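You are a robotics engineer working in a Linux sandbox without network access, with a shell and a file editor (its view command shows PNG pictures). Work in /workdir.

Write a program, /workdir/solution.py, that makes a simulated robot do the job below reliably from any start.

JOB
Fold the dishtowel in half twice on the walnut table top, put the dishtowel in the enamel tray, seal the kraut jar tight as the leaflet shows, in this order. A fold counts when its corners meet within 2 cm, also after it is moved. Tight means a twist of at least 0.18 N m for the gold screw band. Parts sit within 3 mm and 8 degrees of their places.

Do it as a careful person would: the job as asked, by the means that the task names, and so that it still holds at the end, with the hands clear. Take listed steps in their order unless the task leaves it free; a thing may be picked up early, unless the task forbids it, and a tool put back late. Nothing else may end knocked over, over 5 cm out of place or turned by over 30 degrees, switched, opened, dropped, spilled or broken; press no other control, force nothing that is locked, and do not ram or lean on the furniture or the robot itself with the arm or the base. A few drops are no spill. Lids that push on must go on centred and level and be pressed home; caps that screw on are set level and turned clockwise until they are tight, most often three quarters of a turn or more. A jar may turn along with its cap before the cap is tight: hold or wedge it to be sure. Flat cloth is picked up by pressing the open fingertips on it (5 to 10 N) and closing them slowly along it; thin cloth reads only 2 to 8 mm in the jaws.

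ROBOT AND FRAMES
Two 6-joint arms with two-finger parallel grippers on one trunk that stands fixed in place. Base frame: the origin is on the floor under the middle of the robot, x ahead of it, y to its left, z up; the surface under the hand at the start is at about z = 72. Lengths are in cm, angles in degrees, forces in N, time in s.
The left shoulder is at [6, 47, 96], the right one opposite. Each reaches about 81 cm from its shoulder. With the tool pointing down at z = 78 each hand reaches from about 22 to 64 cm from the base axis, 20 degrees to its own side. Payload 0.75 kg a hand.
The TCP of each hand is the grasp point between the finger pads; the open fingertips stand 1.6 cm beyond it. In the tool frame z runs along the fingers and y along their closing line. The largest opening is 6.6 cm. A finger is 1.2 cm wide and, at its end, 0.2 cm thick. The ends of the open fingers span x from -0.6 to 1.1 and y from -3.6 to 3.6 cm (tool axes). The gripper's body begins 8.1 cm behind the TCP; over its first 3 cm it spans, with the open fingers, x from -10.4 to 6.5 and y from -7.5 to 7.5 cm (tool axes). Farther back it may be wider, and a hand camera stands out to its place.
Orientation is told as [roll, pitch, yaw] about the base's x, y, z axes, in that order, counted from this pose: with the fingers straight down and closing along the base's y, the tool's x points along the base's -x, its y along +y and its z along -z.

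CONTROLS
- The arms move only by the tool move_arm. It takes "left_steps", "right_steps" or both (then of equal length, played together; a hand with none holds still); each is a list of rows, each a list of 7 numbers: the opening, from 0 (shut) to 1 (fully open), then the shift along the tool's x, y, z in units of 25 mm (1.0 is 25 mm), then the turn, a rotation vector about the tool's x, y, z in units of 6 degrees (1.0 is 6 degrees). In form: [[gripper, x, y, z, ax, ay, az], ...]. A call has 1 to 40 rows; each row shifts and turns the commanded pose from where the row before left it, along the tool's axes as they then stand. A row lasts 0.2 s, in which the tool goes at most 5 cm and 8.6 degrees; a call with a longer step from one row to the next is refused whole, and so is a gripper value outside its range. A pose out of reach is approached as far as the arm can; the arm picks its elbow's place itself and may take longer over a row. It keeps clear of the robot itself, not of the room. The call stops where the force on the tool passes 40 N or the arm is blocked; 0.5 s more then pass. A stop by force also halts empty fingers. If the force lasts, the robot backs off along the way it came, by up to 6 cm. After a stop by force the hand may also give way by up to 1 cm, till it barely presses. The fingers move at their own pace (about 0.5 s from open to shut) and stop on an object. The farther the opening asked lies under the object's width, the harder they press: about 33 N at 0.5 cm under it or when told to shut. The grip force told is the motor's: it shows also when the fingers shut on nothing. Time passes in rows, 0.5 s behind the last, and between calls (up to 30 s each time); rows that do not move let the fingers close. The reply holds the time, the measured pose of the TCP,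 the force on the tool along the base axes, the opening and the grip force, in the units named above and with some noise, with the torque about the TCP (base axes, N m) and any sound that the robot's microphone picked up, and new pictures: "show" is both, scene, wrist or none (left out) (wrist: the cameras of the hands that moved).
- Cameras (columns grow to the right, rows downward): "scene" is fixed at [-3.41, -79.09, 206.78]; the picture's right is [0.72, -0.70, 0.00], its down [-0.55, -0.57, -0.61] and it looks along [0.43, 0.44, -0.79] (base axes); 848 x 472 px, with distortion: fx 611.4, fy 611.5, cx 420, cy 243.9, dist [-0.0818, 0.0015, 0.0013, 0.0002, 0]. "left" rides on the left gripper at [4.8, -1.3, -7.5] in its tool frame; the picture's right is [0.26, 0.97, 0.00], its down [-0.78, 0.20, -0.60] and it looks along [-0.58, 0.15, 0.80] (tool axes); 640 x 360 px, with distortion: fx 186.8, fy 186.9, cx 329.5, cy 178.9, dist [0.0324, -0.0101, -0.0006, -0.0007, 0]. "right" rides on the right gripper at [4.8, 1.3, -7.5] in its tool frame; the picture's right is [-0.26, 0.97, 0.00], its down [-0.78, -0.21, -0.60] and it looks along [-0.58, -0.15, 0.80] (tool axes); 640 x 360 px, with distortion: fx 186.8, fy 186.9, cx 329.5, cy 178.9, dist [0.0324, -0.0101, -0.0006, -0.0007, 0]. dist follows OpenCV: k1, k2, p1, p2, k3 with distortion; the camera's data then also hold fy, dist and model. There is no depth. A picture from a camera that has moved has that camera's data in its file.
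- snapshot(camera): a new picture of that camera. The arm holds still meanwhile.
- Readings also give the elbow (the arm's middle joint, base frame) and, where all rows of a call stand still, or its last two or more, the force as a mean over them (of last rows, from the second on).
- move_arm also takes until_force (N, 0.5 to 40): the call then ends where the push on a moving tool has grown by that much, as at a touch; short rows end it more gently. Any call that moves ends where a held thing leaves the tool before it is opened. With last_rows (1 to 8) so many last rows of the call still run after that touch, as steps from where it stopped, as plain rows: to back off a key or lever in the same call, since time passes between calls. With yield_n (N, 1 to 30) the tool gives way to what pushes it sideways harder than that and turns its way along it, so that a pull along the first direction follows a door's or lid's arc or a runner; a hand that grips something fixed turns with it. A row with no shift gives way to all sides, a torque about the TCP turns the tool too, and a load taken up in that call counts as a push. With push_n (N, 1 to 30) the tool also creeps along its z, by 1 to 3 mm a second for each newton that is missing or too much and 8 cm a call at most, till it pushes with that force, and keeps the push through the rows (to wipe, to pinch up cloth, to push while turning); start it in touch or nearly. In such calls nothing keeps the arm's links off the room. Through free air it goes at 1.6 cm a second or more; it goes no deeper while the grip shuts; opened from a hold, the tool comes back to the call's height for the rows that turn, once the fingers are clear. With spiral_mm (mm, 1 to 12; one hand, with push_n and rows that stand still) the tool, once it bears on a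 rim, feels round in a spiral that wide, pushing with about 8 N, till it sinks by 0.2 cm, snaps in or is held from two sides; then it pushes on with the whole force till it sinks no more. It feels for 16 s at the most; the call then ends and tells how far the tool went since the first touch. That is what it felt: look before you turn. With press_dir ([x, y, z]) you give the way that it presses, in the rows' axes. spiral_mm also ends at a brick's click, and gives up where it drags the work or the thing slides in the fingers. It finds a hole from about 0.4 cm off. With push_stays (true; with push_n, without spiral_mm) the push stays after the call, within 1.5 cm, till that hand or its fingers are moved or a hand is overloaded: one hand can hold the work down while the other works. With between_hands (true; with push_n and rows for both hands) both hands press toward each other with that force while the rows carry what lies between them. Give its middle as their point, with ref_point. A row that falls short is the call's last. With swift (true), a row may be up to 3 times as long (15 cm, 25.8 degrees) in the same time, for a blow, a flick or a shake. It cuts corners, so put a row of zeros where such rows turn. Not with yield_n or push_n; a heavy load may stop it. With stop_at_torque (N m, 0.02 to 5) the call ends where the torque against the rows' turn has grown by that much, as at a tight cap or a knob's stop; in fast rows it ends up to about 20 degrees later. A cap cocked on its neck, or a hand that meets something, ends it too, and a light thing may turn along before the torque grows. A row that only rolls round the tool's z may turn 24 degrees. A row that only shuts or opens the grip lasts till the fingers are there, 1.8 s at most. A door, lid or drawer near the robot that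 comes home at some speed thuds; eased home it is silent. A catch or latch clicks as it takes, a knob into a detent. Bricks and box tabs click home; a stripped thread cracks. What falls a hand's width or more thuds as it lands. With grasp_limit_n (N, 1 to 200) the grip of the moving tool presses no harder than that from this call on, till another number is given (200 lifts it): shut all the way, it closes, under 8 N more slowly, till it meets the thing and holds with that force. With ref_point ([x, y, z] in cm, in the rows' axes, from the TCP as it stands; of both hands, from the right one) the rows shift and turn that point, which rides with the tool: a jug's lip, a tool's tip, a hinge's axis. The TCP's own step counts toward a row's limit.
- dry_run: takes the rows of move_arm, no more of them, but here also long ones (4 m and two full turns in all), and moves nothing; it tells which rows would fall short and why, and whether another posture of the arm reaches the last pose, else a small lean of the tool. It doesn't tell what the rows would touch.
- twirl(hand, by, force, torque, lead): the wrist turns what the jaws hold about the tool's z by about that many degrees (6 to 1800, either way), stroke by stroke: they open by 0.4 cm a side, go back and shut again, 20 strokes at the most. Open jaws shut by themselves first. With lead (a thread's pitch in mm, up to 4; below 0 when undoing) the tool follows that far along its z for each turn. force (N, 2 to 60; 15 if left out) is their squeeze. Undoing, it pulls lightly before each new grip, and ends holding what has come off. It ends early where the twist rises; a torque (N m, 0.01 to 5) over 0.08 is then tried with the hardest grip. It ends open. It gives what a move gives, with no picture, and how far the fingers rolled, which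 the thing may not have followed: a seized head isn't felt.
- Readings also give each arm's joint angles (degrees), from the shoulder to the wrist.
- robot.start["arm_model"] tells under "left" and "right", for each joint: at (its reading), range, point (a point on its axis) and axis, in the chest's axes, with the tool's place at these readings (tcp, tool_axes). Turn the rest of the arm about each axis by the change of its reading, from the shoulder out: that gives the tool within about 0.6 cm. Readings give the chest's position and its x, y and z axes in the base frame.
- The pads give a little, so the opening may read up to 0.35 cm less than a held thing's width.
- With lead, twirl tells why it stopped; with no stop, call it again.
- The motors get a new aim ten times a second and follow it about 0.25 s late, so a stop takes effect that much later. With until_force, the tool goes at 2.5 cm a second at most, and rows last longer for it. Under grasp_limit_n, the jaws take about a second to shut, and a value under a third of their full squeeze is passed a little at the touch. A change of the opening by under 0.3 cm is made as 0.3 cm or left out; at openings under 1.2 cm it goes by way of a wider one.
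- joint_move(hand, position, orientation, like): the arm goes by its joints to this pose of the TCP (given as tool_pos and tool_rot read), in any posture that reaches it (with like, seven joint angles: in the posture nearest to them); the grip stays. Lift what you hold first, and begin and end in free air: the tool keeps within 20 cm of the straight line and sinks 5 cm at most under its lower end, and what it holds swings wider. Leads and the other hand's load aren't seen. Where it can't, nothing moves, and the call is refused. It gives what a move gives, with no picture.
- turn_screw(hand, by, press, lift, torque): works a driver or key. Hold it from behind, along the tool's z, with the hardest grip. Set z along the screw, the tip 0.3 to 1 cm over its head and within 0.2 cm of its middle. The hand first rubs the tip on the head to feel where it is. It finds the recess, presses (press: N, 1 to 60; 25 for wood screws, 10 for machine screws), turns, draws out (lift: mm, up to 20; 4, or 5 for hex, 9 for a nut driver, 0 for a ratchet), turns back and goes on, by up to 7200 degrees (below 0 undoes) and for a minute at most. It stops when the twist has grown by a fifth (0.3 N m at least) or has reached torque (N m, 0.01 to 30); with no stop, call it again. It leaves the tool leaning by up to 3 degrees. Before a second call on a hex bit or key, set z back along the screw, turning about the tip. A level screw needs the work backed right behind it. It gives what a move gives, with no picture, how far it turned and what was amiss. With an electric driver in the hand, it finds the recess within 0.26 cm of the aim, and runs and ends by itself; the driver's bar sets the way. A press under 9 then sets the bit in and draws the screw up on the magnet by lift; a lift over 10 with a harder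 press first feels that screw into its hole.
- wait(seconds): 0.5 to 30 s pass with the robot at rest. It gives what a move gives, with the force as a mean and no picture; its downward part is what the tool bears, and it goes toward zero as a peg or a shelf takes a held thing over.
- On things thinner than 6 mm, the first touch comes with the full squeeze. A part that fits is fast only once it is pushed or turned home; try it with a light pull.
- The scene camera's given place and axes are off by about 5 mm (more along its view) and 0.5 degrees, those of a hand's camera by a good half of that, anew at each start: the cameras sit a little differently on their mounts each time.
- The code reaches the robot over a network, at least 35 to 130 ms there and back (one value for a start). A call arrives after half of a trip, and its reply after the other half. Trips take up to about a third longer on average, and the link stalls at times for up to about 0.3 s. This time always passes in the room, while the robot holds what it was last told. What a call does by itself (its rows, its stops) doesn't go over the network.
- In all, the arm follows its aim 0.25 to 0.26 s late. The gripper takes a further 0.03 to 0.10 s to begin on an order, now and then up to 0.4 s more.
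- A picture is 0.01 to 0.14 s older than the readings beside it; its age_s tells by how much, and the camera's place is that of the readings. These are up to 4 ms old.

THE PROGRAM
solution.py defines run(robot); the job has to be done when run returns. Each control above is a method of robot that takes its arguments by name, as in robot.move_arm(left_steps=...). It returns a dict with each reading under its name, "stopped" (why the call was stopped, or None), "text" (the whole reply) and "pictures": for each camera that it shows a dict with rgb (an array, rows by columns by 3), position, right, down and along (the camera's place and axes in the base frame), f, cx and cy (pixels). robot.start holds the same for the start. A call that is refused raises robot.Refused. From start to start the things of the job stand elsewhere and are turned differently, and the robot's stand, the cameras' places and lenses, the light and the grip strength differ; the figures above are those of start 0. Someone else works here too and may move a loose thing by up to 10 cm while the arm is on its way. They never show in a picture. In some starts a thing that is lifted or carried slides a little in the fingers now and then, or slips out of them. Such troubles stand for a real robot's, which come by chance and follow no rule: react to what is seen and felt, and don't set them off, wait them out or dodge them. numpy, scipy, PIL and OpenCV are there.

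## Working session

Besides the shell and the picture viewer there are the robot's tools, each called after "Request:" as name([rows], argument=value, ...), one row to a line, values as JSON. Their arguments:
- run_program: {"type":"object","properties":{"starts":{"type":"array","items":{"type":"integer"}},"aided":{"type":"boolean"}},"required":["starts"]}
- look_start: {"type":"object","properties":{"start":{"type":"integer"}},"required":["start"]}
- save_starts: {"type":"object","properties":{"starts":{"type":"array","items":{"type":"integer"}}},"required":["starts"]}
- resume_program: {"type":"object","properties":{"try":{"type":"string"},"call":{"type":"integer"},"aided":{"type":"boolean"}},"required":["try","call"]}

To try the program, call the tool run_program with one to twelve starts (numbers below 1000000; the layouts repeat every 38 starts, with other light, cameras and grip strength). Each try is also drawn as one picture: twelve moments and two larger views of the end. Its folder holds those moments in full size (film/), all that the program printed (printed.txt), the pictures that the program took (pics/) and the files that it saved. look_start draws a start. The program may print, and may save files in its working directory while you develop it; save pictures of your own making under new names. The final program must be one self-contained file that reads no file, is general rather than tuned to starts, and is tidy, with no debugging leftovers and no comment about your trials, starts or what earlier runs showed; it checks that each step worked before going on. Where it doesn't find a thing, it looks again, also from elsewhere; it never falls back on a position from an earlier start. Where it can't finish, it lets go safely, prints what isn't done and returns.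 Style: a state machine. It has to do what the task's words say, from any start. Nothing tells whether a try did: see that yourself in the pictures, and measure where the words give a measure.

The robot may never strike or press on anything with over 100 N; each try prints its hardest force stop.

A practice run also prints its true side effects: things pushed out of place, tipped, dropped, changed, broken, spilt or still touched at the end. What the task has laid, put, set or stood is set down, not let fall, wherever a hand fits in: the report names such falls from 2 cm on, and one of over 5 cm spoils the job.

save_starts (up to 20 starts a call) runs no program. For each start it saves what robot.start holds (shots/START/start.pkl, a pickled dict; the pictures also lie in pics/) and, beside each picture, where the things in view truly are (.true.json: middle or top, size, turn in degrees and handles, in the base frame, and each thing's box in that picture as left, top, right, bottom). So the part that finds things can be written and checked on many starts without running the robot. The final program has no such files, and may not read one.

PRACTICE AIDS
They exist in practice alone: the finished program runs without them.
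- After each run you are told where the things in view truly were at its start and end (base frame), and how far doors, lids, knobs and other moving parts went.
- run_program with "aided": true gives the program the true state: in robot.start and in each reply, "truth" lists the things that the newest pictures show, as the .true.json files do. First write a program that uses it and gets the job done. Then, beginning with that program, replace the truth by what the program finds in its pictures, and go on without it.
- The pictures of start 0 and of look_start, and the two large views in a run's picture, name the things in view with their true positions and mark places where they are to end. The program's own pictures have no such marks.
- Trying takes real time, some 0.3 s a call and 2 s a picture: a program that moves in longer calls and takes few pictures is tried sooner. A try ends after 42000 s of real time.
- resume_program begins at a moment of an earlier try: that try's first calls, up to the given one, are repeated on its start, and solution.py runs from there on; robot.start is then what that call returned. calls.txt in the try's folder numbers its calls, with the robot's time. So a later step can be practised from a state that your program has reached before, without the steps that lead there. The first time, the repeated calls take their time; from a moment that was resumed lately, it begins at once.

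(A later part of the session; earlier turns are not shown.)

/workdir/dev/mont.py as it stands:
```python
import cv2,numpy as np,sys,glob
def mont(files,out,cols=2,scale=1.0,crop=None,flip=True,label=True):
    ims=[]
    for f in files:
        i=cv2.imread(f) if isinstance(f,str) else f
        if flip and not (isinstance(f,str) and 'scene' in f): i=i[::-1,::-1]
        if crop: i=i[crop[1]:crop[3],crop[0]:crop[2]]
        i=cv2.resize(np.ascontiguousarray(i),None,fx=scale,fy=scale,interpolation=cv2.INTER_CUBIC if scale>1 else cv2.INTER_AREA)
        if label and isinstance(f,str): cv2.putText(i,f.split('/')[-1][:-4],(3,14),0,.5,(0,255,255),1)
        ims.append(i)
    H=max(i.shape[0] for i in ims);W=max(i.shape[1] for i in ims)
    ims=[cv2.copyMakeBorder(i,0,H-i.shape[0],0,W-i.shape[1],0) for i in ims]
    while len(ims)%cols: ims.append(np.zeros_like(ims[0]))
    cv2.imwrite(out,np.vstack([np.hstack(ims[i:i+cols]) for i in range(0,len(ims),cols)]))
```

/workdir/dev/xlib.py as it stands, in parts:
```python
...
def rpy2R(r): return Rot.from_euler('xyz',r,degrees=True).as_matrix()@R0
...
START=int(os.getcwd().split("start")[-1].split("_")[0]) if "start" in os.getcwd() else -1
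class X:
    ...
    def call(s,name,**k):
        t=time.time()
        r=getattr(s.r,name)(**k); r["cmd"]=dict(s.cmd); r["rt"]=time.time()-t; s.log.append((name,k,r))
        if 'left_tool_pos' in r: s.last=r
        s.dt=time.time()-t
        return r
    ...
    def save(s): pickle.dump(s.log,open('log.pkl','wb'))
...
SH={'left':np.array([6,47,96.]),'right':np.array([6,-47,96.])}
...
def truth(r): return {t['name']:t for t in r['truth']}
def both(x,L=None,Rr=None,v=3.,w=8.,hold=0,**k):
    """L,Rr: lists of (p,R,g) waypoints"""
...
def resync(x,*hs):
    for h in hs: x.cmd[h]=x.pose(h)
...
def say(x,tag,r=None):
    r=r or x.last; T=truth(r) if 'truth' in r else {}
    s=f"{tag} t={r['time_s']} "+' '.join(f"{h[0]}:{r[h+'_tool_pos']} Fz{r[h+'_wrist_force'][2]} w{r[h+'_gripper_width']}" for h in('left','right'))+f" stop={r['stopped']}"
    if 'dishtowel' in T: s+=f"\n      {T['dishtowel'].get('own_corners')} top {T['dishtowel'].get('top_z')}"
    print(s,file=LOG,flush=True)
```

Request:
run_program(starts=[3,4,5,14,16,20], aided=true)

```text
start 3: the program ran to its end; ended at 24 s after 10 calls; force stops 1, the hardest at 54 N; side effects: none; picture: runs/006_start3/film.png
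truly, at the start (base frame, cm): dishtowel middle [45.9, -0.1, 72.1], its own corners [[30.7, 20.8, 72.1], [30.7, -19.4, 72.1], [60.5, -20.4, 72.1], [60.4, 19.9, 72.1]], 100% lying open; walnut table top top [59.0, 2.0, 72.0], turned -90.0 degrees; enamel tray top [50.7, -34.0, 72.4], turned -96.0 degrees; kraut jar middle [51.0, 30.5, 77.7], turned 166.0 degrees; stoneware pickle weight middle [61.9, 26.5, 73.0], turned 3.0 degrees; orange jar gasket middle [57.7, 45.5, 74.4], turned -96.0 degrees; white airlock lid middle [37.8, 30.6, 73.0], turned 128.0 degrees; black rubber bung middle [65.6, 43.7, 72.9], turned 84.0 degrees; clear airlock chamber middle [51.9, 51.9, 74.5], turned 129.0 degrees; green airlock bell middle [69.7, 31.0, 73.5], turned -70.0 degrees; gold screw band middle [33.9, 46.8, 72.9], turned -153.0 degrees; red airlock cap middle [29.0, 31.0, 72.8], turned -39.0 degrees; airlock parts board middle [51.7, 46.2, 73.5], turned -96.0 degrees; enamel tray middle [50.7, -34.0, 73.2], turned -96.0 degrees
truly, at the end (base frame, cm): dishtowel middle [45.5, 0.9, 72.1], its own corners [[30.6, 21.9, 72.1], [30.3, -18.1, 72.1], [59.7, -19.6, 72.1], [60.1, 20.7, 72.1]], 100% lying open; walnut table top top [59.0, 2.0, 72.0], turned -90.0 degrees; enamel tray top [50.7, -34.0, 72.4], turned -96.0 degrees; kraut jar middle [51.0, 30.5, 77.7], turned 166.0 degrees; stoneware pickle weight middle [61.9, 26.5, 73.0], turned 3.0 degrees; orange jar gasket middle [57.7, 45.5, 74.4], turned -96.0 degrees; white airlock lid middle [37.8, 30.6, 73.0], turned 128.0 degrees; black rubber bung middle [65.6, 43.7, 72.9], turned 84.0 degrees; clear airlock chamber middle [51.9, 51.9, 74.5], turned 129.0 degrees; green airlock bell middle [69.7, 31.0, 73.5], turned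 -70.0 degrees; gold screw band middle [33.9, 46.8, 72.9], turned -153.0 degrees; red airlock cap middle [29.0, 31.0, 72.8], turned -39.0 degrees; enamel tray middle [50.7, -34.0, 73.2], turned -96.0 degrees; airlock parts board middle [51.7, 46.2, 73.5], turned -96.0 degrees

start 4: the program ran to its end; ended at 30 s after 10 calls; force stops 0; side effects: kraut towel on the floor; picture: runs/006_start4/film.png
truly, at the start (base frame, cm): dishtowel middle [45.9, -0.1, 72.1], its own corners [[30.7, 20.8, 72.1], [30.7, -19.4, 72.1], [60.5, -20.4, 72.1], [60.4, 19.9, 72.1]], 100% lying open; walnut table top top [59.0, 2.0, 72.0], turned -90.0 degrees; enamel tray top [53.2, -38.2, 72.4], turned -89.0 degrees; kraut jar middle [56.6, 25.5, 77.7], turned -81.0 degrees; stoneware pickle weight middle [52.5, 33.8, 73.0], turned -3.0 degrees; orange jar gasket middle [54.8, 43.5, 74.4], turned -103.0 degrees; white airlock lid middle [45.5, 31.3, 73.0], turned -146.0 degrees; black rubber bung middle [62.1, 48.4, 72.9], turned -80.0 degrees; clear airlock chamber middle [25.9, 31.7, 74.5], turned 35.0 degrees; green airlock bell middle [66.7, 26.1, 73.5], turned 24.0 degrees; gold screw band middle [35.3, 25.6, 72.9], turned -27.0 degrees; red airlock cap middle [34.6, 40.8, 72.8], turned 49.0 degrees; airlock parts board middle [49.0, 44.8, 73.5], turned -103.0 degrees
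truly, at the end (base frame, cm): dishtowel middle [25.2, -6.6, 2.9], its own corners [[42.5, 2.1, 0.1], [29.3, -18.0, 0.1], [11.9, -17.4, 4.8], [26.1, 5.8, 0.2]], 40% lying open; walnut table top top [59.0, 2.0, 72.0], turned -90.0 degrees; enamel tray top [53.2, -38.2, 72.4], turned -89.0 degrees; kraut jar middle [56.6, 25.5, 77.7], turned -81.0 degrees; stoneware pickle weight middle [52.5, 33.8, 73.0], turned -3.0 degrees; orange jar gasket middle [54.8, 43.5, 74.4], turned -103.0 degrees; white airlock lid middle [45.5, 31.3, 73.0], turned -146.0 degrees; black rubber bung middle [62.1, 48.4, 72.9], turned -80.0 degrees; clear airlock chamber middle [25.9, 31.7, 74.5], turned 35.0 degrees; green airlock bell middle [66.7, 26.1, 73.5], turned 24.0 degrees; gold screw band middle [35.3, 25.6, 72.9], turned -27.0 degrees; red airlock cap middle [34.6, 40.8, 72.8], turned 49.0 degrees; kraut jar leaflet middle [78.2, -3.0, 85.3], turned -98.0 degrees; enamel tray middle [53.2, -38.2, 73.2], turned -89.0 degrees

start 5: the program ran to its end; ended at 25 s after 10 calls; force stops 0; side effects: none; picture: runs/006_start5/film.png
truly, at the start (base frame, cm): dishtowel middle [44.2, -0.2, 72.1], its own corners [[28.0, 20.0, 72.1], [29.8, -20.1, 72.1], [59.5, -19.8, 72.1], [57.7, 20.4, 72.1]], 100% lying open; walnut table top top [59.0, 2.0, 72.0], turned -90.0 degrees; kraut jar middle [52.9, 33.0, 77.7], turned -90.0 degrees; stoneware pickle weight middle [45.3, 54.7, 73.0], turned -55.0 degrees; orange jar gasket middle [56.5, 43.0, 74.4], turned -90.0 degrees; white airlock lid middle [66.5, 47.4, 73.0], turned -114.0 degrees; black rubber bung middle [51.9, 49.0, 72.9], turned -23.0 degrees; clear airlock chamber middle [37.5, 26.7, 74.5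], turned 41.0 degrees; green airlock bell middle [72.1, 30.7, 73.5], turned 37.0 degrees; gold screw band middle [28.6, 36.0, 72.9], turned 167.0 degrees; red airlock cap middle [40.9, 24.5, 72.8], turned 122.0 degrees; airlock parts board middle [50.5, 43.0, 73.5], turned -90.0 degrees; kraut jar leaflet middle [75.6, -0.2, 85.3], turned -83.0 degrees
truly, at the end (base frame, cm): dishtowel middle [43.6, -0.5, 72.1], its own corners [[28.9, 19.8, 72.1], [28.8, -20.0, 72.1], [58.1, -20.6, 72.1], [57.7, 19.6, 72.1]], 100% lying open; walnut table top top [59.0, 2.0, 72.0], turned -90.0 degrees; enamel tray top [56.0, -38.0, 72.4], turned -95.0 degrees; kraut jar middle [52.9, 33.0, 77.7], turned -90.0 degrees; stoneware pickle weight middle [45.3, 54.7, 73.0], turned -55.0 degrees; orange jar gasket middle [56.5, 43.0, 74.4], turned -90.0 degrees; white airlock lid middle [66.5, 47.4, 73.0], turned -114.0 degrees; black rubber bung middle [51.9, 49.0, 72.9], turned -23.0 degrees; clear airlock chamber middle [37.5, 26.7, 74.5], turned 41.0 degrees; green airlock bell middle [72.1, 30.7, 73.5], turned 37.0 degrees; gold screw band middle [28.6, 36.0, 72.9], turned 167.0 degrees; red airlock cap middle [40.9, 24.5, 72.8], turned 122.0 degrees; airlock parts board middle [50.5, 43.0, 73.5], turned -90.0 degrees; enamel tray middle [56.0, -38.0, 73.2], turned -95.0 degrees

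start 14: the program ran to its end; ended at 22 s after 10 calls; force stops 0; side effects: none; picture: runs/006_start14/film.png
truly, at the start (base frame, cm): dishtowel middle [47.4, -1.5, 72.1], its own corners [[32.1, 19.4, 72.1], [32.1, -20.8, 72.1], [61.8, -21.8, 72.1], [61.8, 18.4, 72.1]], 100% lying open; walnut table top top [59.0, 2.0, 72.0], turned -90.0 degrees; enamel tray top [54.0, -38.2, 72.4], turned -117.0 degrees; kraut jar middle [50.1, 29.1, 77.7], turned -71.0 degrees; stoneware pickle weight middle [67.7, 33.8, 73.0], turned -110.0 degrees; orange jar gasket middle [56.5, 43.0, 74.4], turned -90.0 degrees; white airlock lid middle [60.8, 32.5, 73.0], turned 98.0 degrees; black rubber bung middle [62.9, 40.4, 72.9], turned -159.0 degrees; clear airlock chamber middle [26.3, 29.6, 74.5], turned 118.0 degrees; green airlock bell middle [36.7, 33.7, 73.5], turned 156.0 degrees; gold screw band middle [55.5, 55.7, 72.9], turned -122.0 degrees; red airlock cap middle [37.7, 24.5, 72.8], turned -49.0 degrees; airlock parts board middle [50.5, 43.0, 73.5], turned -90.0 degrees
truly, at the end (base frame, cm): dishtowel middle [44.0, -2.6, 72.5], its own corners [[43.0, 16.7, 74.4], [51.7, -18.7, 72.6], [50.1, -22.0, 72.1], [47.4, 17.6, 72.1]], 44% lying open; walnut table top top [59.0, 2.0, 72.0], turned -90.0 degrees; enamel tray top [54.0, -38.2, 72.4], turned -117.0 degrees; kraut jar middle [50.1, 29.1, 77.7], turned -71.0 degrees; stoneware pickle weight middle [67.7, 33.8, 73.0], turned -110.0 degrees; orange jar gasket middle [56.5, 43.0, 74.4], turned -90.0 degrees; white airlock lid middle [60.8, 32.5, 73.0], turned 98.0 degrees; black rubber bung middle [62.9, 40.4, 72.9], turned -159.0 degrees; clear airlock chamber middle [26.3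, 29.6, 74.5], turned 118.0 degrees; green airlock bell middle [36.7, 33.7, 73.5], turned 156.0 degrees; gold screw band middle [55.5, 55.7, 72.9], turned -122.0 degrees; red airlock cap middle [37.7, 24.5, 72.8], turned -49.0 degrees; enamel tray middle [54.0, -38.2, 73.2], turned -117.0 degrees; airlock parts board middle [50.5, 43.0, 73.5], turned -90.0 degrees; kraut jar leaflet middle [79.4, 4.9, 85.3], turned -91.0 degrees

start 16: the program ran to its end; ended at 30 s after 10 calls; force stops 0; side effects: none; picture: runs/006_start16/film.png
truly, at the start (base frame, cm): dishtowel middle [48.6, -1.4, 72.1], its own corners [[33.5, 19.6, 72.1], [33.3, -20.6, 72.1], [63.0, -21.8, 72.1], [63.2, 18.4, 72.1]], 100% lying open; walnut table top top [59.0, 2.0, 72.0], turned -90.0 degrees; kraut jar middle [54.8, 28.0, 77.7], turned -73.0 degrees; stoneware pickle weight middle [74.6, 43.8, 73.0], turned -116.0 degrees; orange jar gasket middle [56.0, 46.6, 74.4], turned -85.0 degrees; white airlock lid middle [41.5, 28.5, 73.0], turned -85.0 degrees; black rubber bung middle [46.1, 35.2, 72.9], turned 38.0 degrees; clear airlock chamber middle [27.8, 33.4, 74.5], turned -16.0 degrees; green airlock bell middle [38.4, 38.4, 73.5], turned -69.0 degrees; gold screw band middle [31.5, 25.1, 72.9], turned 18.0 degrees; red airlock cap middle [32.8, 40.6, 72.8], turned 152.0 degrees; airlock parts board middle [50.0, 46.1, 73.5], turned -85.0 degrees
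truly, at the end (base frame, cm): dishtowel middle [48.9, -1.1, 72.1], its own corners [[33.9, 19.8, 72.1], [33.3, -19.9, 72.1], [62.9, -21.7, 72.1], [63.6, 18.6, 72.1]], 100% lying open; walnut table top top [59.0, 2.0, 72.0], turned -90.0 degrees; enamel tray top [54.6, -38.8, 72.4], turned -118.0 degrees; kraut jar middle [54.8, 28.0, 77.7], turned -73.0 degrees; stoneware pickle weight middle [74.6, 43.8, 73.0], turned -116.0 degrees; orange jar gasket middle [56.0, 46.6, 74.4], turned -85.0 degrees; white airlock lid middle [41.5, 28.5, 73.0], turned -85.0 degrees; black rubber bung middle [46.1, 35.2, 72.9], turned 38.0 degrees; clear airlock chamber middle [27.8, 33.4, 74.5], turned -16.0 degrees; green airlock bell middle [38.4, 38.4, 73.5], turned -69.0 degrees; gold screw band middle [35.4, 30.3, 72.9], turned 17.0 degrees; red airlock cap middle [32.8, 40.6, 72.8], turned 152.0 degrees; enamel tray middle [54.6, -38.8, 73.2], turned -118.0 degrees; airlock parts board middle [50.0, 46.1, 73.5], turned -85.0 degrees

start 20: the program ran to its end; ended at 25 s after 10 calls; force stops 0; side effects: none; picture: runs/006_start20/film.png
truly, at the start (base frame, cm): dishtowel middle [45.9, 4.9, 72.1], its own corners [[30.7, 25.8, 72.1], [30.7, -14.4, 72.1], [60.5, -15.4, 72.1], [60.4, 24.9, 72.1]], 100% lying open; walnut table top top [59.0, 7.0, 72.0], turned -90.0 degrees; enamel tray top [45.9, -32.4, 72.4], turned -106.0 degrees; kraut jar middle [59.3, 31.0, 77.7], turned -170.0 degrees; stoneware pickle weight middle [44.7, 38.5, 73.0], turned 80.0 degrees; orange jar gasket middle [56.5, 52.2, 74.4], turned -81.0 degrees; white airlock lid middle [45.5, 30.6, 73.0], turned -162.0 degrees; black rubber bung middle [66.3, 49.0,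 72.9], turned -157.0 degrees; clear airlock chamber middle [47.7, 53.7, 75.5], turned -105.0 degrees; green airlock bell middle [52.8, 42.5, 73.5], turned -118.0 degrees; gold screw band middle [32.0, 38.6, 72.9], turned -81.0 degrees; red airlock cap middle [34.1, 49.6, 72.8], turned 153.0 degrees; airlock parts board middle [50.6, 51.3, 73.5], turned -81.0 degrees; enamel tray middle [45.9, -32.4, 73.2], turned -106.0 degrees
truly, at the end (base frame, cm): dishtowel middle [45.6, 6.0, 72.1], its own corners [[30.5, 27.0, 72.1], [30.5, -13.2, 72.1], [59.9, -14.4, 72.1], [60.2, 25.9, 72.1]], 100% lying open; walnut table top top [59.0, 7.0, 72.0], turned -90.0 degrees; enamel tray top [45.9, -32.4, 72.4], turned -106.0 degrees; kraut jar middle [59.3, 31.0, 77.7], turned -170.0 degrees; stoneware pickle weight middle [44.7, 38.5, 73.0], turned 80.0 degrees; orange jar gasket middle [56.5, 52.2, 74.4], turned -81.0 degrees; white airlock lid middle [45.5, 30.6, 73.0], turned -162.0 degrees; black rubber bung middle [66.3, 49.0, 72.9], turned -157.0 degrees; clear airlock chamber middle [47.7, 53.7, 75.5], turned -105.0 degrees; green airlock bell middle [52.8, 42.5, 73.5], turned -118.0 degrees; gold screw band middle [32.0, 38.6, 72.9], turned -81.0 degrees; red airlock cap middle [34.1, 49.6, 72.8], turned 153.0 degrees; enamel tray middle [45.9, -32.4, 73.2], turned -106.0 degrees; airlock parts board middle [50.6, 51.3, 73.5], turned -81.0 degrees
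```

```bash
cd /workdir/runs; cat 006_start3/log.txt; for s in 4 5 14 16 20; do echo $s; grep -A1 -E '^(pinch|lift|end)' 006_start$s/log.txt; done
```

```text
above t=2.8 l:[32.31, 18.3, 75.73] Fz4.8 w3.3 r:[32.21, -16.36, 75.81] Fz4.0 w3.3 stop=None
      [[30.7, 20.8, 72.1], [30.7, -19.4, 72.1], [60.5, -20.4, 72.1], [60.4, 19.9, 72.1]] top 72.2
every row is in reach
press t=4.6 l:[32.21, 18.41, 73.87] Fz9.2 w3.28 r:[32.15, -16.43, 73.99] Fz8.7 w3.31 stop=None
      [[30.7, 20.7, 72.1], [30.8, -19.4, 72.1], [60.5, -20.4, 72.1], [60.4, 19.9, 72.1]] top 72.2
time_s: 4.6
left_tool_pos: [32.21, 18.41, 73.87]
left_tool_rot: [-0.1, -0.7, 0.0]
left_wrist_force: [-2.9, 1.9, 9.2]
left_mean force: [-0.17, 0.96, 5.67]
left_wrist_torque: [0.16, 0.34, 0.04]
left_gripper_width: 3.28
left_grip_force: 0.0
left_joint angles: [47.7, 32.3, 0.0, 111.9, -0.7, 35.2, 48.2]
left_elbow: [20.19, 31.4, 118.2]
right_tool_pos: [32.15, -16.43, 73.99]
right_tool_rot: [0.8, -0.4, 0.1]
right_wrist_force: [-2.5, -2.3, 8.7]
right_mean force: [-0.16, 0.21, 5.58]
right_wrist_torque: [-0.36, 0.34, -0.06]
right_gripper_width: 3.31
right_grip_force: 0.2
right_joint angles: [49.3, 33.7, 0.0, 108.6, 0.4, 36.9, 48.9]
right_elbow: [20.09, -30.6, 117.7]
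left joints allow a turn about the tool's z of: [220.0, -120.0]
right joints allow a turn about the tool's z of: [120.0, -220.0]
chest position: [0.0, -0.01, 96.02]
chest axes: [[1.0, 0.0, 0.0001], [0.0, 1.0, 0.0], [-0.0001, 0.0, 1.0]]
pinch t=8.8 l:[32.39, 18.14, 73.82] Fz11.9 w0.0 r:[32.43, -16.36, 73.95] Fz10.7 w0.0 stop=None
      [[31.1, 21.6, 72.1], [31.1, -17.8, 72.1], [59.8, -20.0, 72.1], [60.5, 20.2, 72.1]] top 72.8
lift t=10.7 l:[31.36, 19.07, 76.9] Fz-0.6 w0.0 r:[31.47, -17.41, 77.12] Fz-0.5 w0.0 stop=stopped in row 4 (right hand): the held thing left the tool; the commanded pose is now the measured one
      [[30.6, 21.9, 72.1], [30.3, -18.1, 72.1], [59.7, -19.6, 72.1], [60.1, 20.7, 72.1]] top 72.5
high t=13.3 l:[31.46, 18.92, 89.7] Fz-8.1 w0.0 r:[31.67, -17.3, 90.05] Fz-7.5 w0.0 stop=None
      [[30.6, 21.9, 72.1], [30.3, -18.1, 72.1], [59.7, -19.6, 72.1], [60.1, 20.7, 72.1]] top 72.5
mid t=16.7 l:[12.38, 19.93, 86.14] Fz-2.8 w0.0 r:[12.21, -15.99, 86.12] Fz-2.1 w0.0 stop=None
      [[30.6, 21.9, 72.1], [30.3, -18.1, 72.1], [59.7, -19.6, 72.1], [60.1, 20.7, 72.1]] top 72.5
laid t=20.9 l:[28.5, 20.4, 73.63] Fz15.5 w0.0 r:[28.35, -16.31, 73.81] Fz15.7 w0.0 stop=None
      [[30.6, 21.9, 72.1], [30.3, -18.1, 72.1], [59.7, -19.6, 72.1], [60.1, 20.7, 72.1]] top 72.5
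open t=21.7 l:[28.51, 21.46, 73.77] Fz17.6 w3.02 r:[28.56, -17.11, 73.89] Fz-3.8 w2.69 stop=stopped in row 1 (right hand): the force on the tool passed its limit at 54 N (the readings are from after the stop); the commanded pose is now the measured one
      [[30.6, 21.9, 72.1], [30.3, -18.1, 72.1], [59.7, -19.6, 72.1], [60.1, 20.7, 72.1]] top 72.5
end t=24.1 l:[28.81, 20.38, 89.61] Fz-7.9 w3.3 r:[28.88, -16.44, 89.81] Fz-7.9 w3.26 stop=None
      [[30.6, 21.9, 72.1], [30.3, -18.1, 72.1], [59.7, -19.6, 72.1], [60.1, 20.7, 72.1]] top 72.5
4
pinch t=13.8 l:[32.4, 16.72, 73.73] Fz13.0 w0.27 r:[32.24, -14.87, 73.73] Fz13.2 w0.0 stop=None
      [[30.4, 17.3, 72.1], [30.9, -15.7, 72.1], [59.1, -18.3, 72.1], [58.8, 21.9, 72.1]] top 73.7
lift t=15.3 l:[31.69, 17.24, 77.31] Fz-7.3 w0.27 r:[31.35, -15.96, 77.0] Fz-7.2 w0.0 stop=None
      [[30.2, 17.8, 74.2], [29.3, -15.1, 72.1], [58.4, -17.4, 72.1], [57.8, 21.9, 72.1]] top 77.3
--
end t=29.6 l:[16.7, -9.99, 92.4] Fz0.9 w3.27 r:[46.27, -8.3, 91.11] Fz-6.3 w3.31 stop=None
      [[42.5, 2.1, 0.1], [29.3, -18.0, 0.1], [11.9, -17.4, 4.8], [26.1, 5.8, 0.2]] top 8.2
5
pinch t=9.3 l:[30.48, 18.47, 73.8] Fz2.6 w0.4 r:[32.61, -18.12, 73.67] Fz3.8 w0.36 stop=stopped in row 7 (left hand): the held thing left the tool; the commanded pose is now the measured one
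      [[29.3, 19.8, 72.0], [29.0, -19.9, 72.1], [58.0, -20.5, 72.1], [57.7, 19.6, 72.1]] top 72.2
lift t=10.8 l:[29.95, 18.98, 78.08] Fz-7.8 w0.0 r:[32.12, -18.82, 78.23] Fz-7.8 w0.0 stop=None
      [[28.9, 19.8, 72.1], [28.8, -20.0, 72.1], [58.1, -20.6, 72.1], [57.7, 19.6, 72.1]] top 72.2
--
end t=25.3 l:[26.53, 18.67, 91.11] Fz-7.5 w3.3 r:[26.34, -18.76, 91.02] Fz-8.8 w3.3 stop=None
      [[28.9, 19.8, 72.1], [28.8, -20.0, 72.1], [58.1, -20.6, 72.1], [57.7, 19.6, 72.1]] top 72.2
14
pinch t=8.5 l:[33.37, 17.32, 73.85] Fz12.1 w0.79 r:[33.1, -18.7, 73.87] Fz13.8 w0.76 stop=None
      [[34.4, 18.5, 72.0], [32.9, -20.1, 72.1], [57.8, -22.5, 72.1], [57.7, 17.7, 72.1]] top 74.5
lift t=9.9 l:[32.21, 18.22, 77.28] Fz-7.5 w0.18 r:[32.39, -19.63, 77.4] Fz-7.6 w0.25 stop=None
      [[32.3, 19.5, 75.2], [32.2, -20.9, 75.1], [57.3, -22.7, 72.1], [57.9, 17.4, 72.1]] top 76.6
--
end t=22.2 l:[48.07, 16.84, 88.66] Fz-6.2 w3.28 r:[48.05, -21.25, 88.88] Fz-8.2 w3.28 stop=None
      [[43.0, 16.7, 74.4], [51.7, -18.7, 72.6], [50.1, -22.0, 72.1], [47.4, 17.6, 72.1]] top 75.1
16
pinch t=14.0 l:[36.23, 17.21, 73.93] Fz10.2 w0.0 r:[35.58, -17.59, 73.93] Fz11.4 w0.0 stop=None
      [[34.2, 19.5, 72.1], [34.7, -20.9, 72.1], [63.0, -21.8, 72.1], [63.3, 18.5, 72.1]] top 72.9
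lift t=15.3 l:[35.12, 18.31, 76.74] Fz-8.0 w0.0 r:[34.86, -19.21, 77.12] Fz-7.4 w0.0 stop=None
      [[33.9, 19.8, 72.1], [33.3, -19.9, 72.1], [62.9, -21.7, 72.1], [63.6, 18.6, 72.1]] top 72.3
--
end t=29.6 l:[31.83, 18.39, 89.77] Fz-7.5 w3.3 r:[31.26, -18.46, 89.81] Fz-7.3 w3.3 stop=None
      [[33.9, 19.8, 72.1], [33.3, -19.9, 72.1], [62.9, -21.7, 72.1], [63.6, 18.6, 72.1]] top 72.3
20
pinch t=9.1 l:[32.18, 24.55, 73.74] Fz12.9 w0.0 r:[32.44, -12.71, 73.72] Fz11.4 w0.0 stop=None
      [[30.9, 27.1, 72.1], [30.9, -12.6, 72.0], [59.7, -14.6, 72.1], [60.5, 25.7, 72.1]] top 72.9
lift t=10.5 l:[31.54, 25.31, 77.7] Fz-7.1 w0.0 r:[31.55, -13.76, 77.0] Fz-6.9 w0.0 stop=None
      [[30.5, 27.0, 72.1], [30.5, -13.2, 72.1], [59.9, -14.4, 72.1], [60.2, 25.9, 72.1]] top 72.1
--
end t=24.8 l:[28.91, 26.52, 90.5] Fz-7.9 w3.31 r:[29.08, -12.57, 89.64] Fz-7.2 w3.31 stop=None
      [[30.5, 27.0, 72.1], [30.5, -13.2, 72.1], [59.9, -14.4, 72.1], [60.2, 25.9, 72.1]] top 72.1
```

```bash
cd /workdir/dev; ls ../runs/006_start14/pics | grep png | tr '\n' ' '; python3 -c "
from mont import *
f=sorted(glob.glob('../runs/006_start14/pics/*left.png'))[1:]+sorted(glob.glob('../runs/006_start4/pics/*left.png'))[1:4]+sorted(glob.glob('../runs/006_start3/pics/*left.png'))[1:4]
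mont(f,'../v/a.png',3,1.)
mont(sorted(glob.glob('../runs/006_start14/pics/*scene.png'))[1:],'../v/b.png',3,1.5,crop=(200,130,600,420))
"
```

```text
000_left.png 000_right.png 000_scene.png 001_left.png 001_right.png 005_left.png 005_right.png 006_left.png 006_right.png 006_scene.png 007_left.png 007_right.png 007_scene.png 008_scene.png 009_left.png 009_right.png 009_scene.png 011_left.png 011_right.png 011_scene.png 
```

View /workdir/v/a.png

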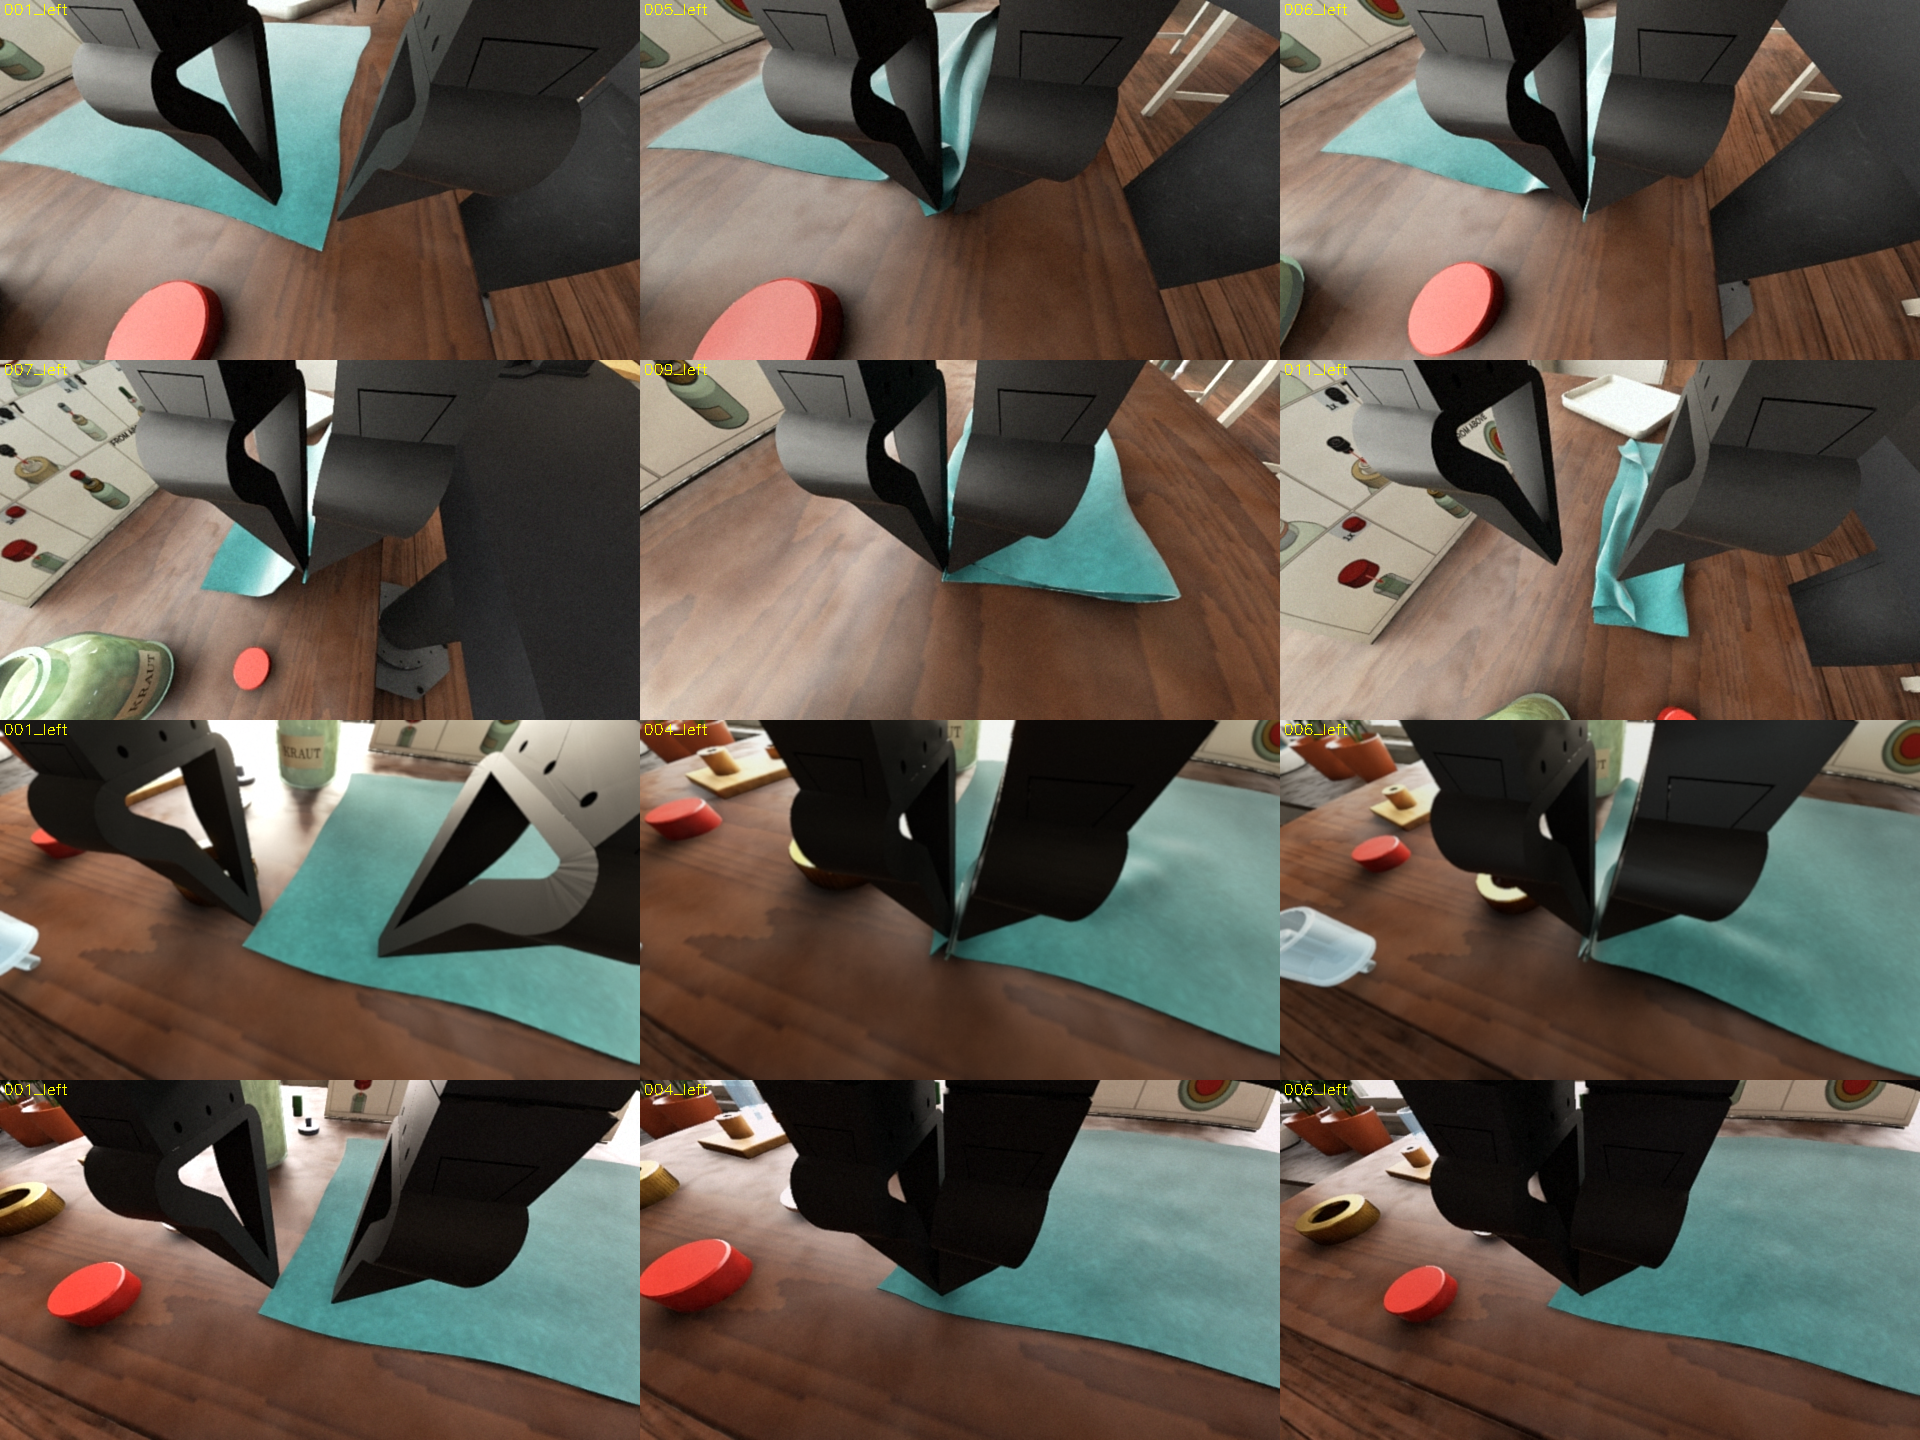

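View /workdir/v/b.png

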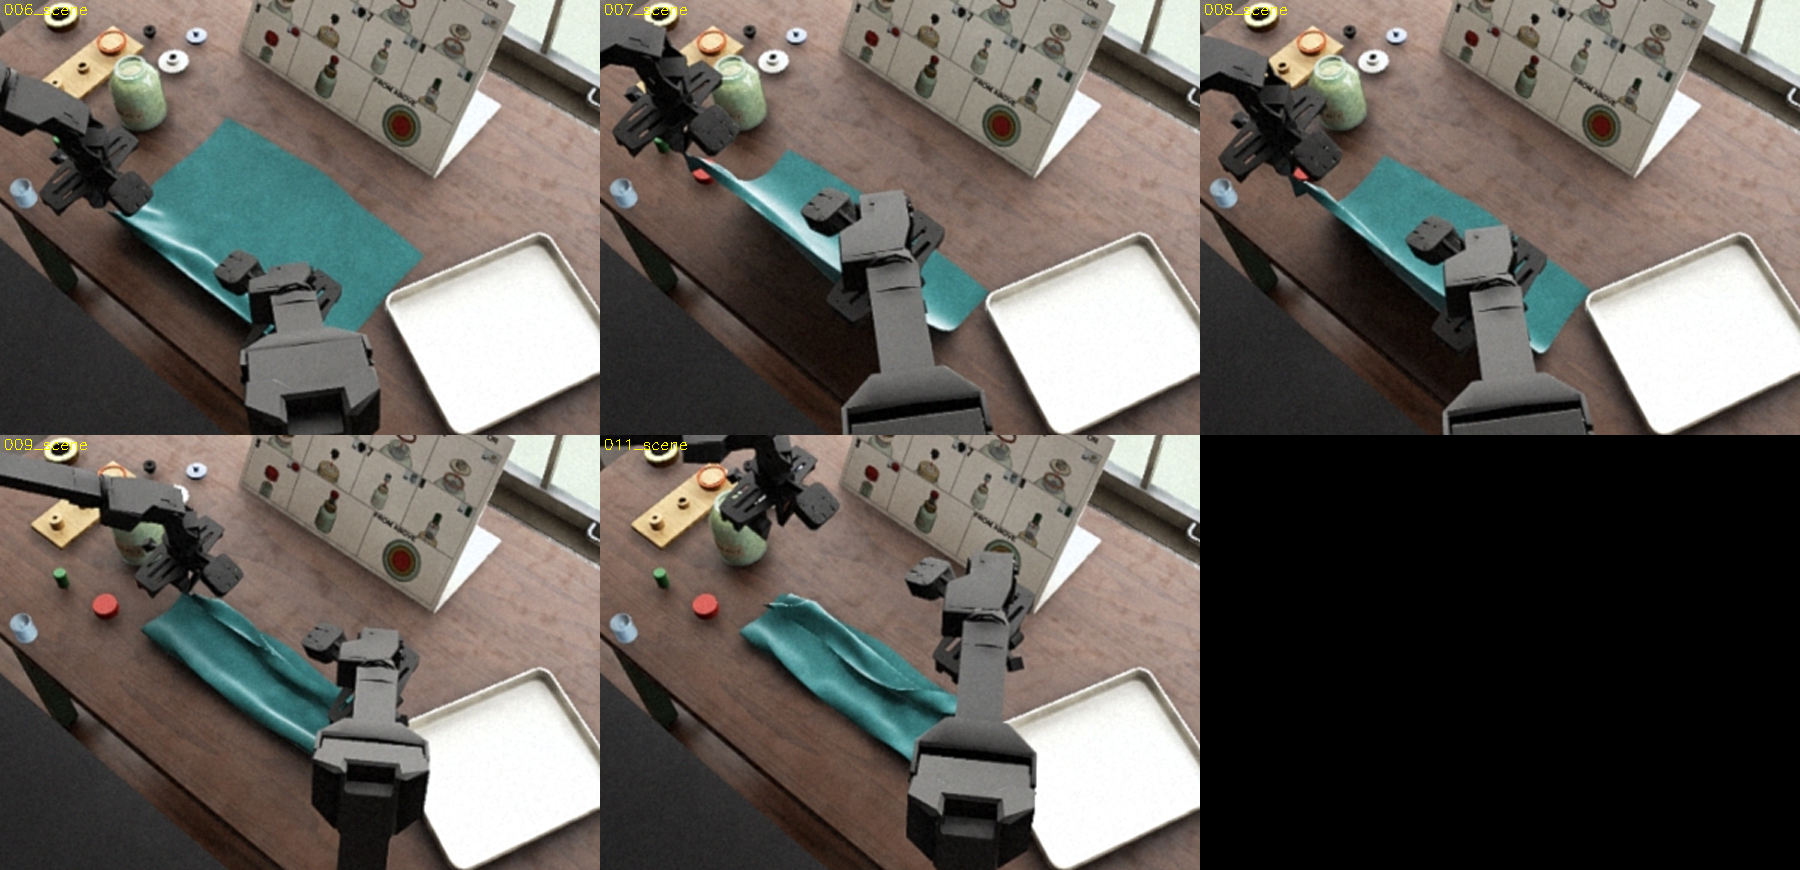

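```bash
cd /workdir
cat > dev/e5.py <<'E'
up=lambda p,z:np.array([p[0],p[1],z])
def pinch(x,hs,op,F,n=6):
    rows=[[op,0,0,0,0,0,0]]*6
    x.call('move_arm',**{h+'_steps':rows for h in hs},push_n=F); say(x,'press')
    rows=[[g,0.004*(-1)**i,0,0,0,0,0] for i,g in enumerate(np.linspace(op,0,n+1)[1:].tolist()+[0,0])]
    x.call('move_arm',**{h+'_steps':rows for h in hs},push_n=F,show='wrist'); say(x,'pinch')
    for h in hs: x.grip[h]=0
    resync(x,*hs)
def run(robot):
    x=X(robot); T=truth(robot.start)
    C=np.array(T['dishtowel']['own_corners']); C=C[np.argsort(-C[:,1])]
    ml=C[:2].mean(0); mr=C[2:].mean(0)
    op,iny,F,dirx,off2={3:(1.,1.5,7,-1,0),4:(.8,1.5,7,-1,0),5:(1.,3,7,1,0),14:(.8,3.,5,1,3),16:(1.,1.5,10,-1,3),20:(.6,1.5,7,-1,-3)}[START]
    try:
        Rl=rpy2R([0,0,-90]); Rr=rpy2R([0,0,90])
        pl=ml+[0,-iny,0]; pr=mr+[0,iny,0]
        both(x,[(up(pl,90),Rl,op),(up(pl,74.5),Rl,op)],[(up(pr,90),Rr,op),(up(pr,74.5),Rr,op)],v=4); say(x,'above')
        pinch(x,('left','right'),op,F,10)
        both(x,[(up(pl,80),Rl,0)],[(up(pr,80),Rr,0)],v=1.5,show='scene'); say(x,'lift')
        if min(x.last[h+'_gripper_width'] for h in SH)<.1: return
        x0=40-dirx*9; pl[0]=x0; pr[0]=x0
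        both(x,[(up(pl,91),Rl,0)],[(up(pr,91),Rr,0)],v=1.5,show='scene'); say(x,'high')
        def path(t,R): return [(up(t+[dx*dirx,0,0],z),R,0) for dx,z in((5,86),(12,79),(17,74.3))]
        both(x,path(pl,Rl),path(pr,Rr),v=1.5,show='both'); say(x,'laid')
        tl=x.cmd['left'][0];tr=x.cmd['right'][0]
        both(x,[(up(tl,74.5),Rl,.5)],[(up(tr,74.5),Rr,.5)],hold=1); say(x,'open')
        both(x,[(up(tl,92),Rl,.5)],[(up(tr,92),Rr,.5)],v=3,show='both'); say(x,'end1')
        C=np.array(truth(x.last)['dishtowel']['own_corners']); m=np.array(truth(x.last)['dishtowel']['centre']); m[1]=C[:,1].mean(); m[0]+=off2*dirx
        R=rpy2R([0,0,0])
        both(x,[(np.array([30,30,97.]),Rl,1)],[(up(m,88),R,op)],v=4)
        both(x,None,[(up(m,74.8),R,op)],v=4)
        pinch(x,('right',),op,F,10)
        both(x,None,[(up(m,80),R,0)],v=1.5,show='scene'); say(x,'lift')
        if x.last['right_gripper_width']<.1: return
        both(x,None,[(up(m+[0,5,0],96),R,0)],v=1.5,show='scene'); say(x,'high')
        both(x,None,[(up(m+[0,dy,0],z),R,0) for dy,z in((0,91),(-10,81),(-17,74.6))],v=1.5,show='both'); say(x,'laid')
        t=x.cmd['right'][0]
        both(x,None,[(up(t,74.8),R,.6)],hold=1)
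        both(x,None,[(up(t,92),R,.6)],v=3,show='both'); say(x,'end2')
    finally: x.save()
E
cat dev/xlib.py dev/e5.py > solution.py
```

```text
(no output)
```

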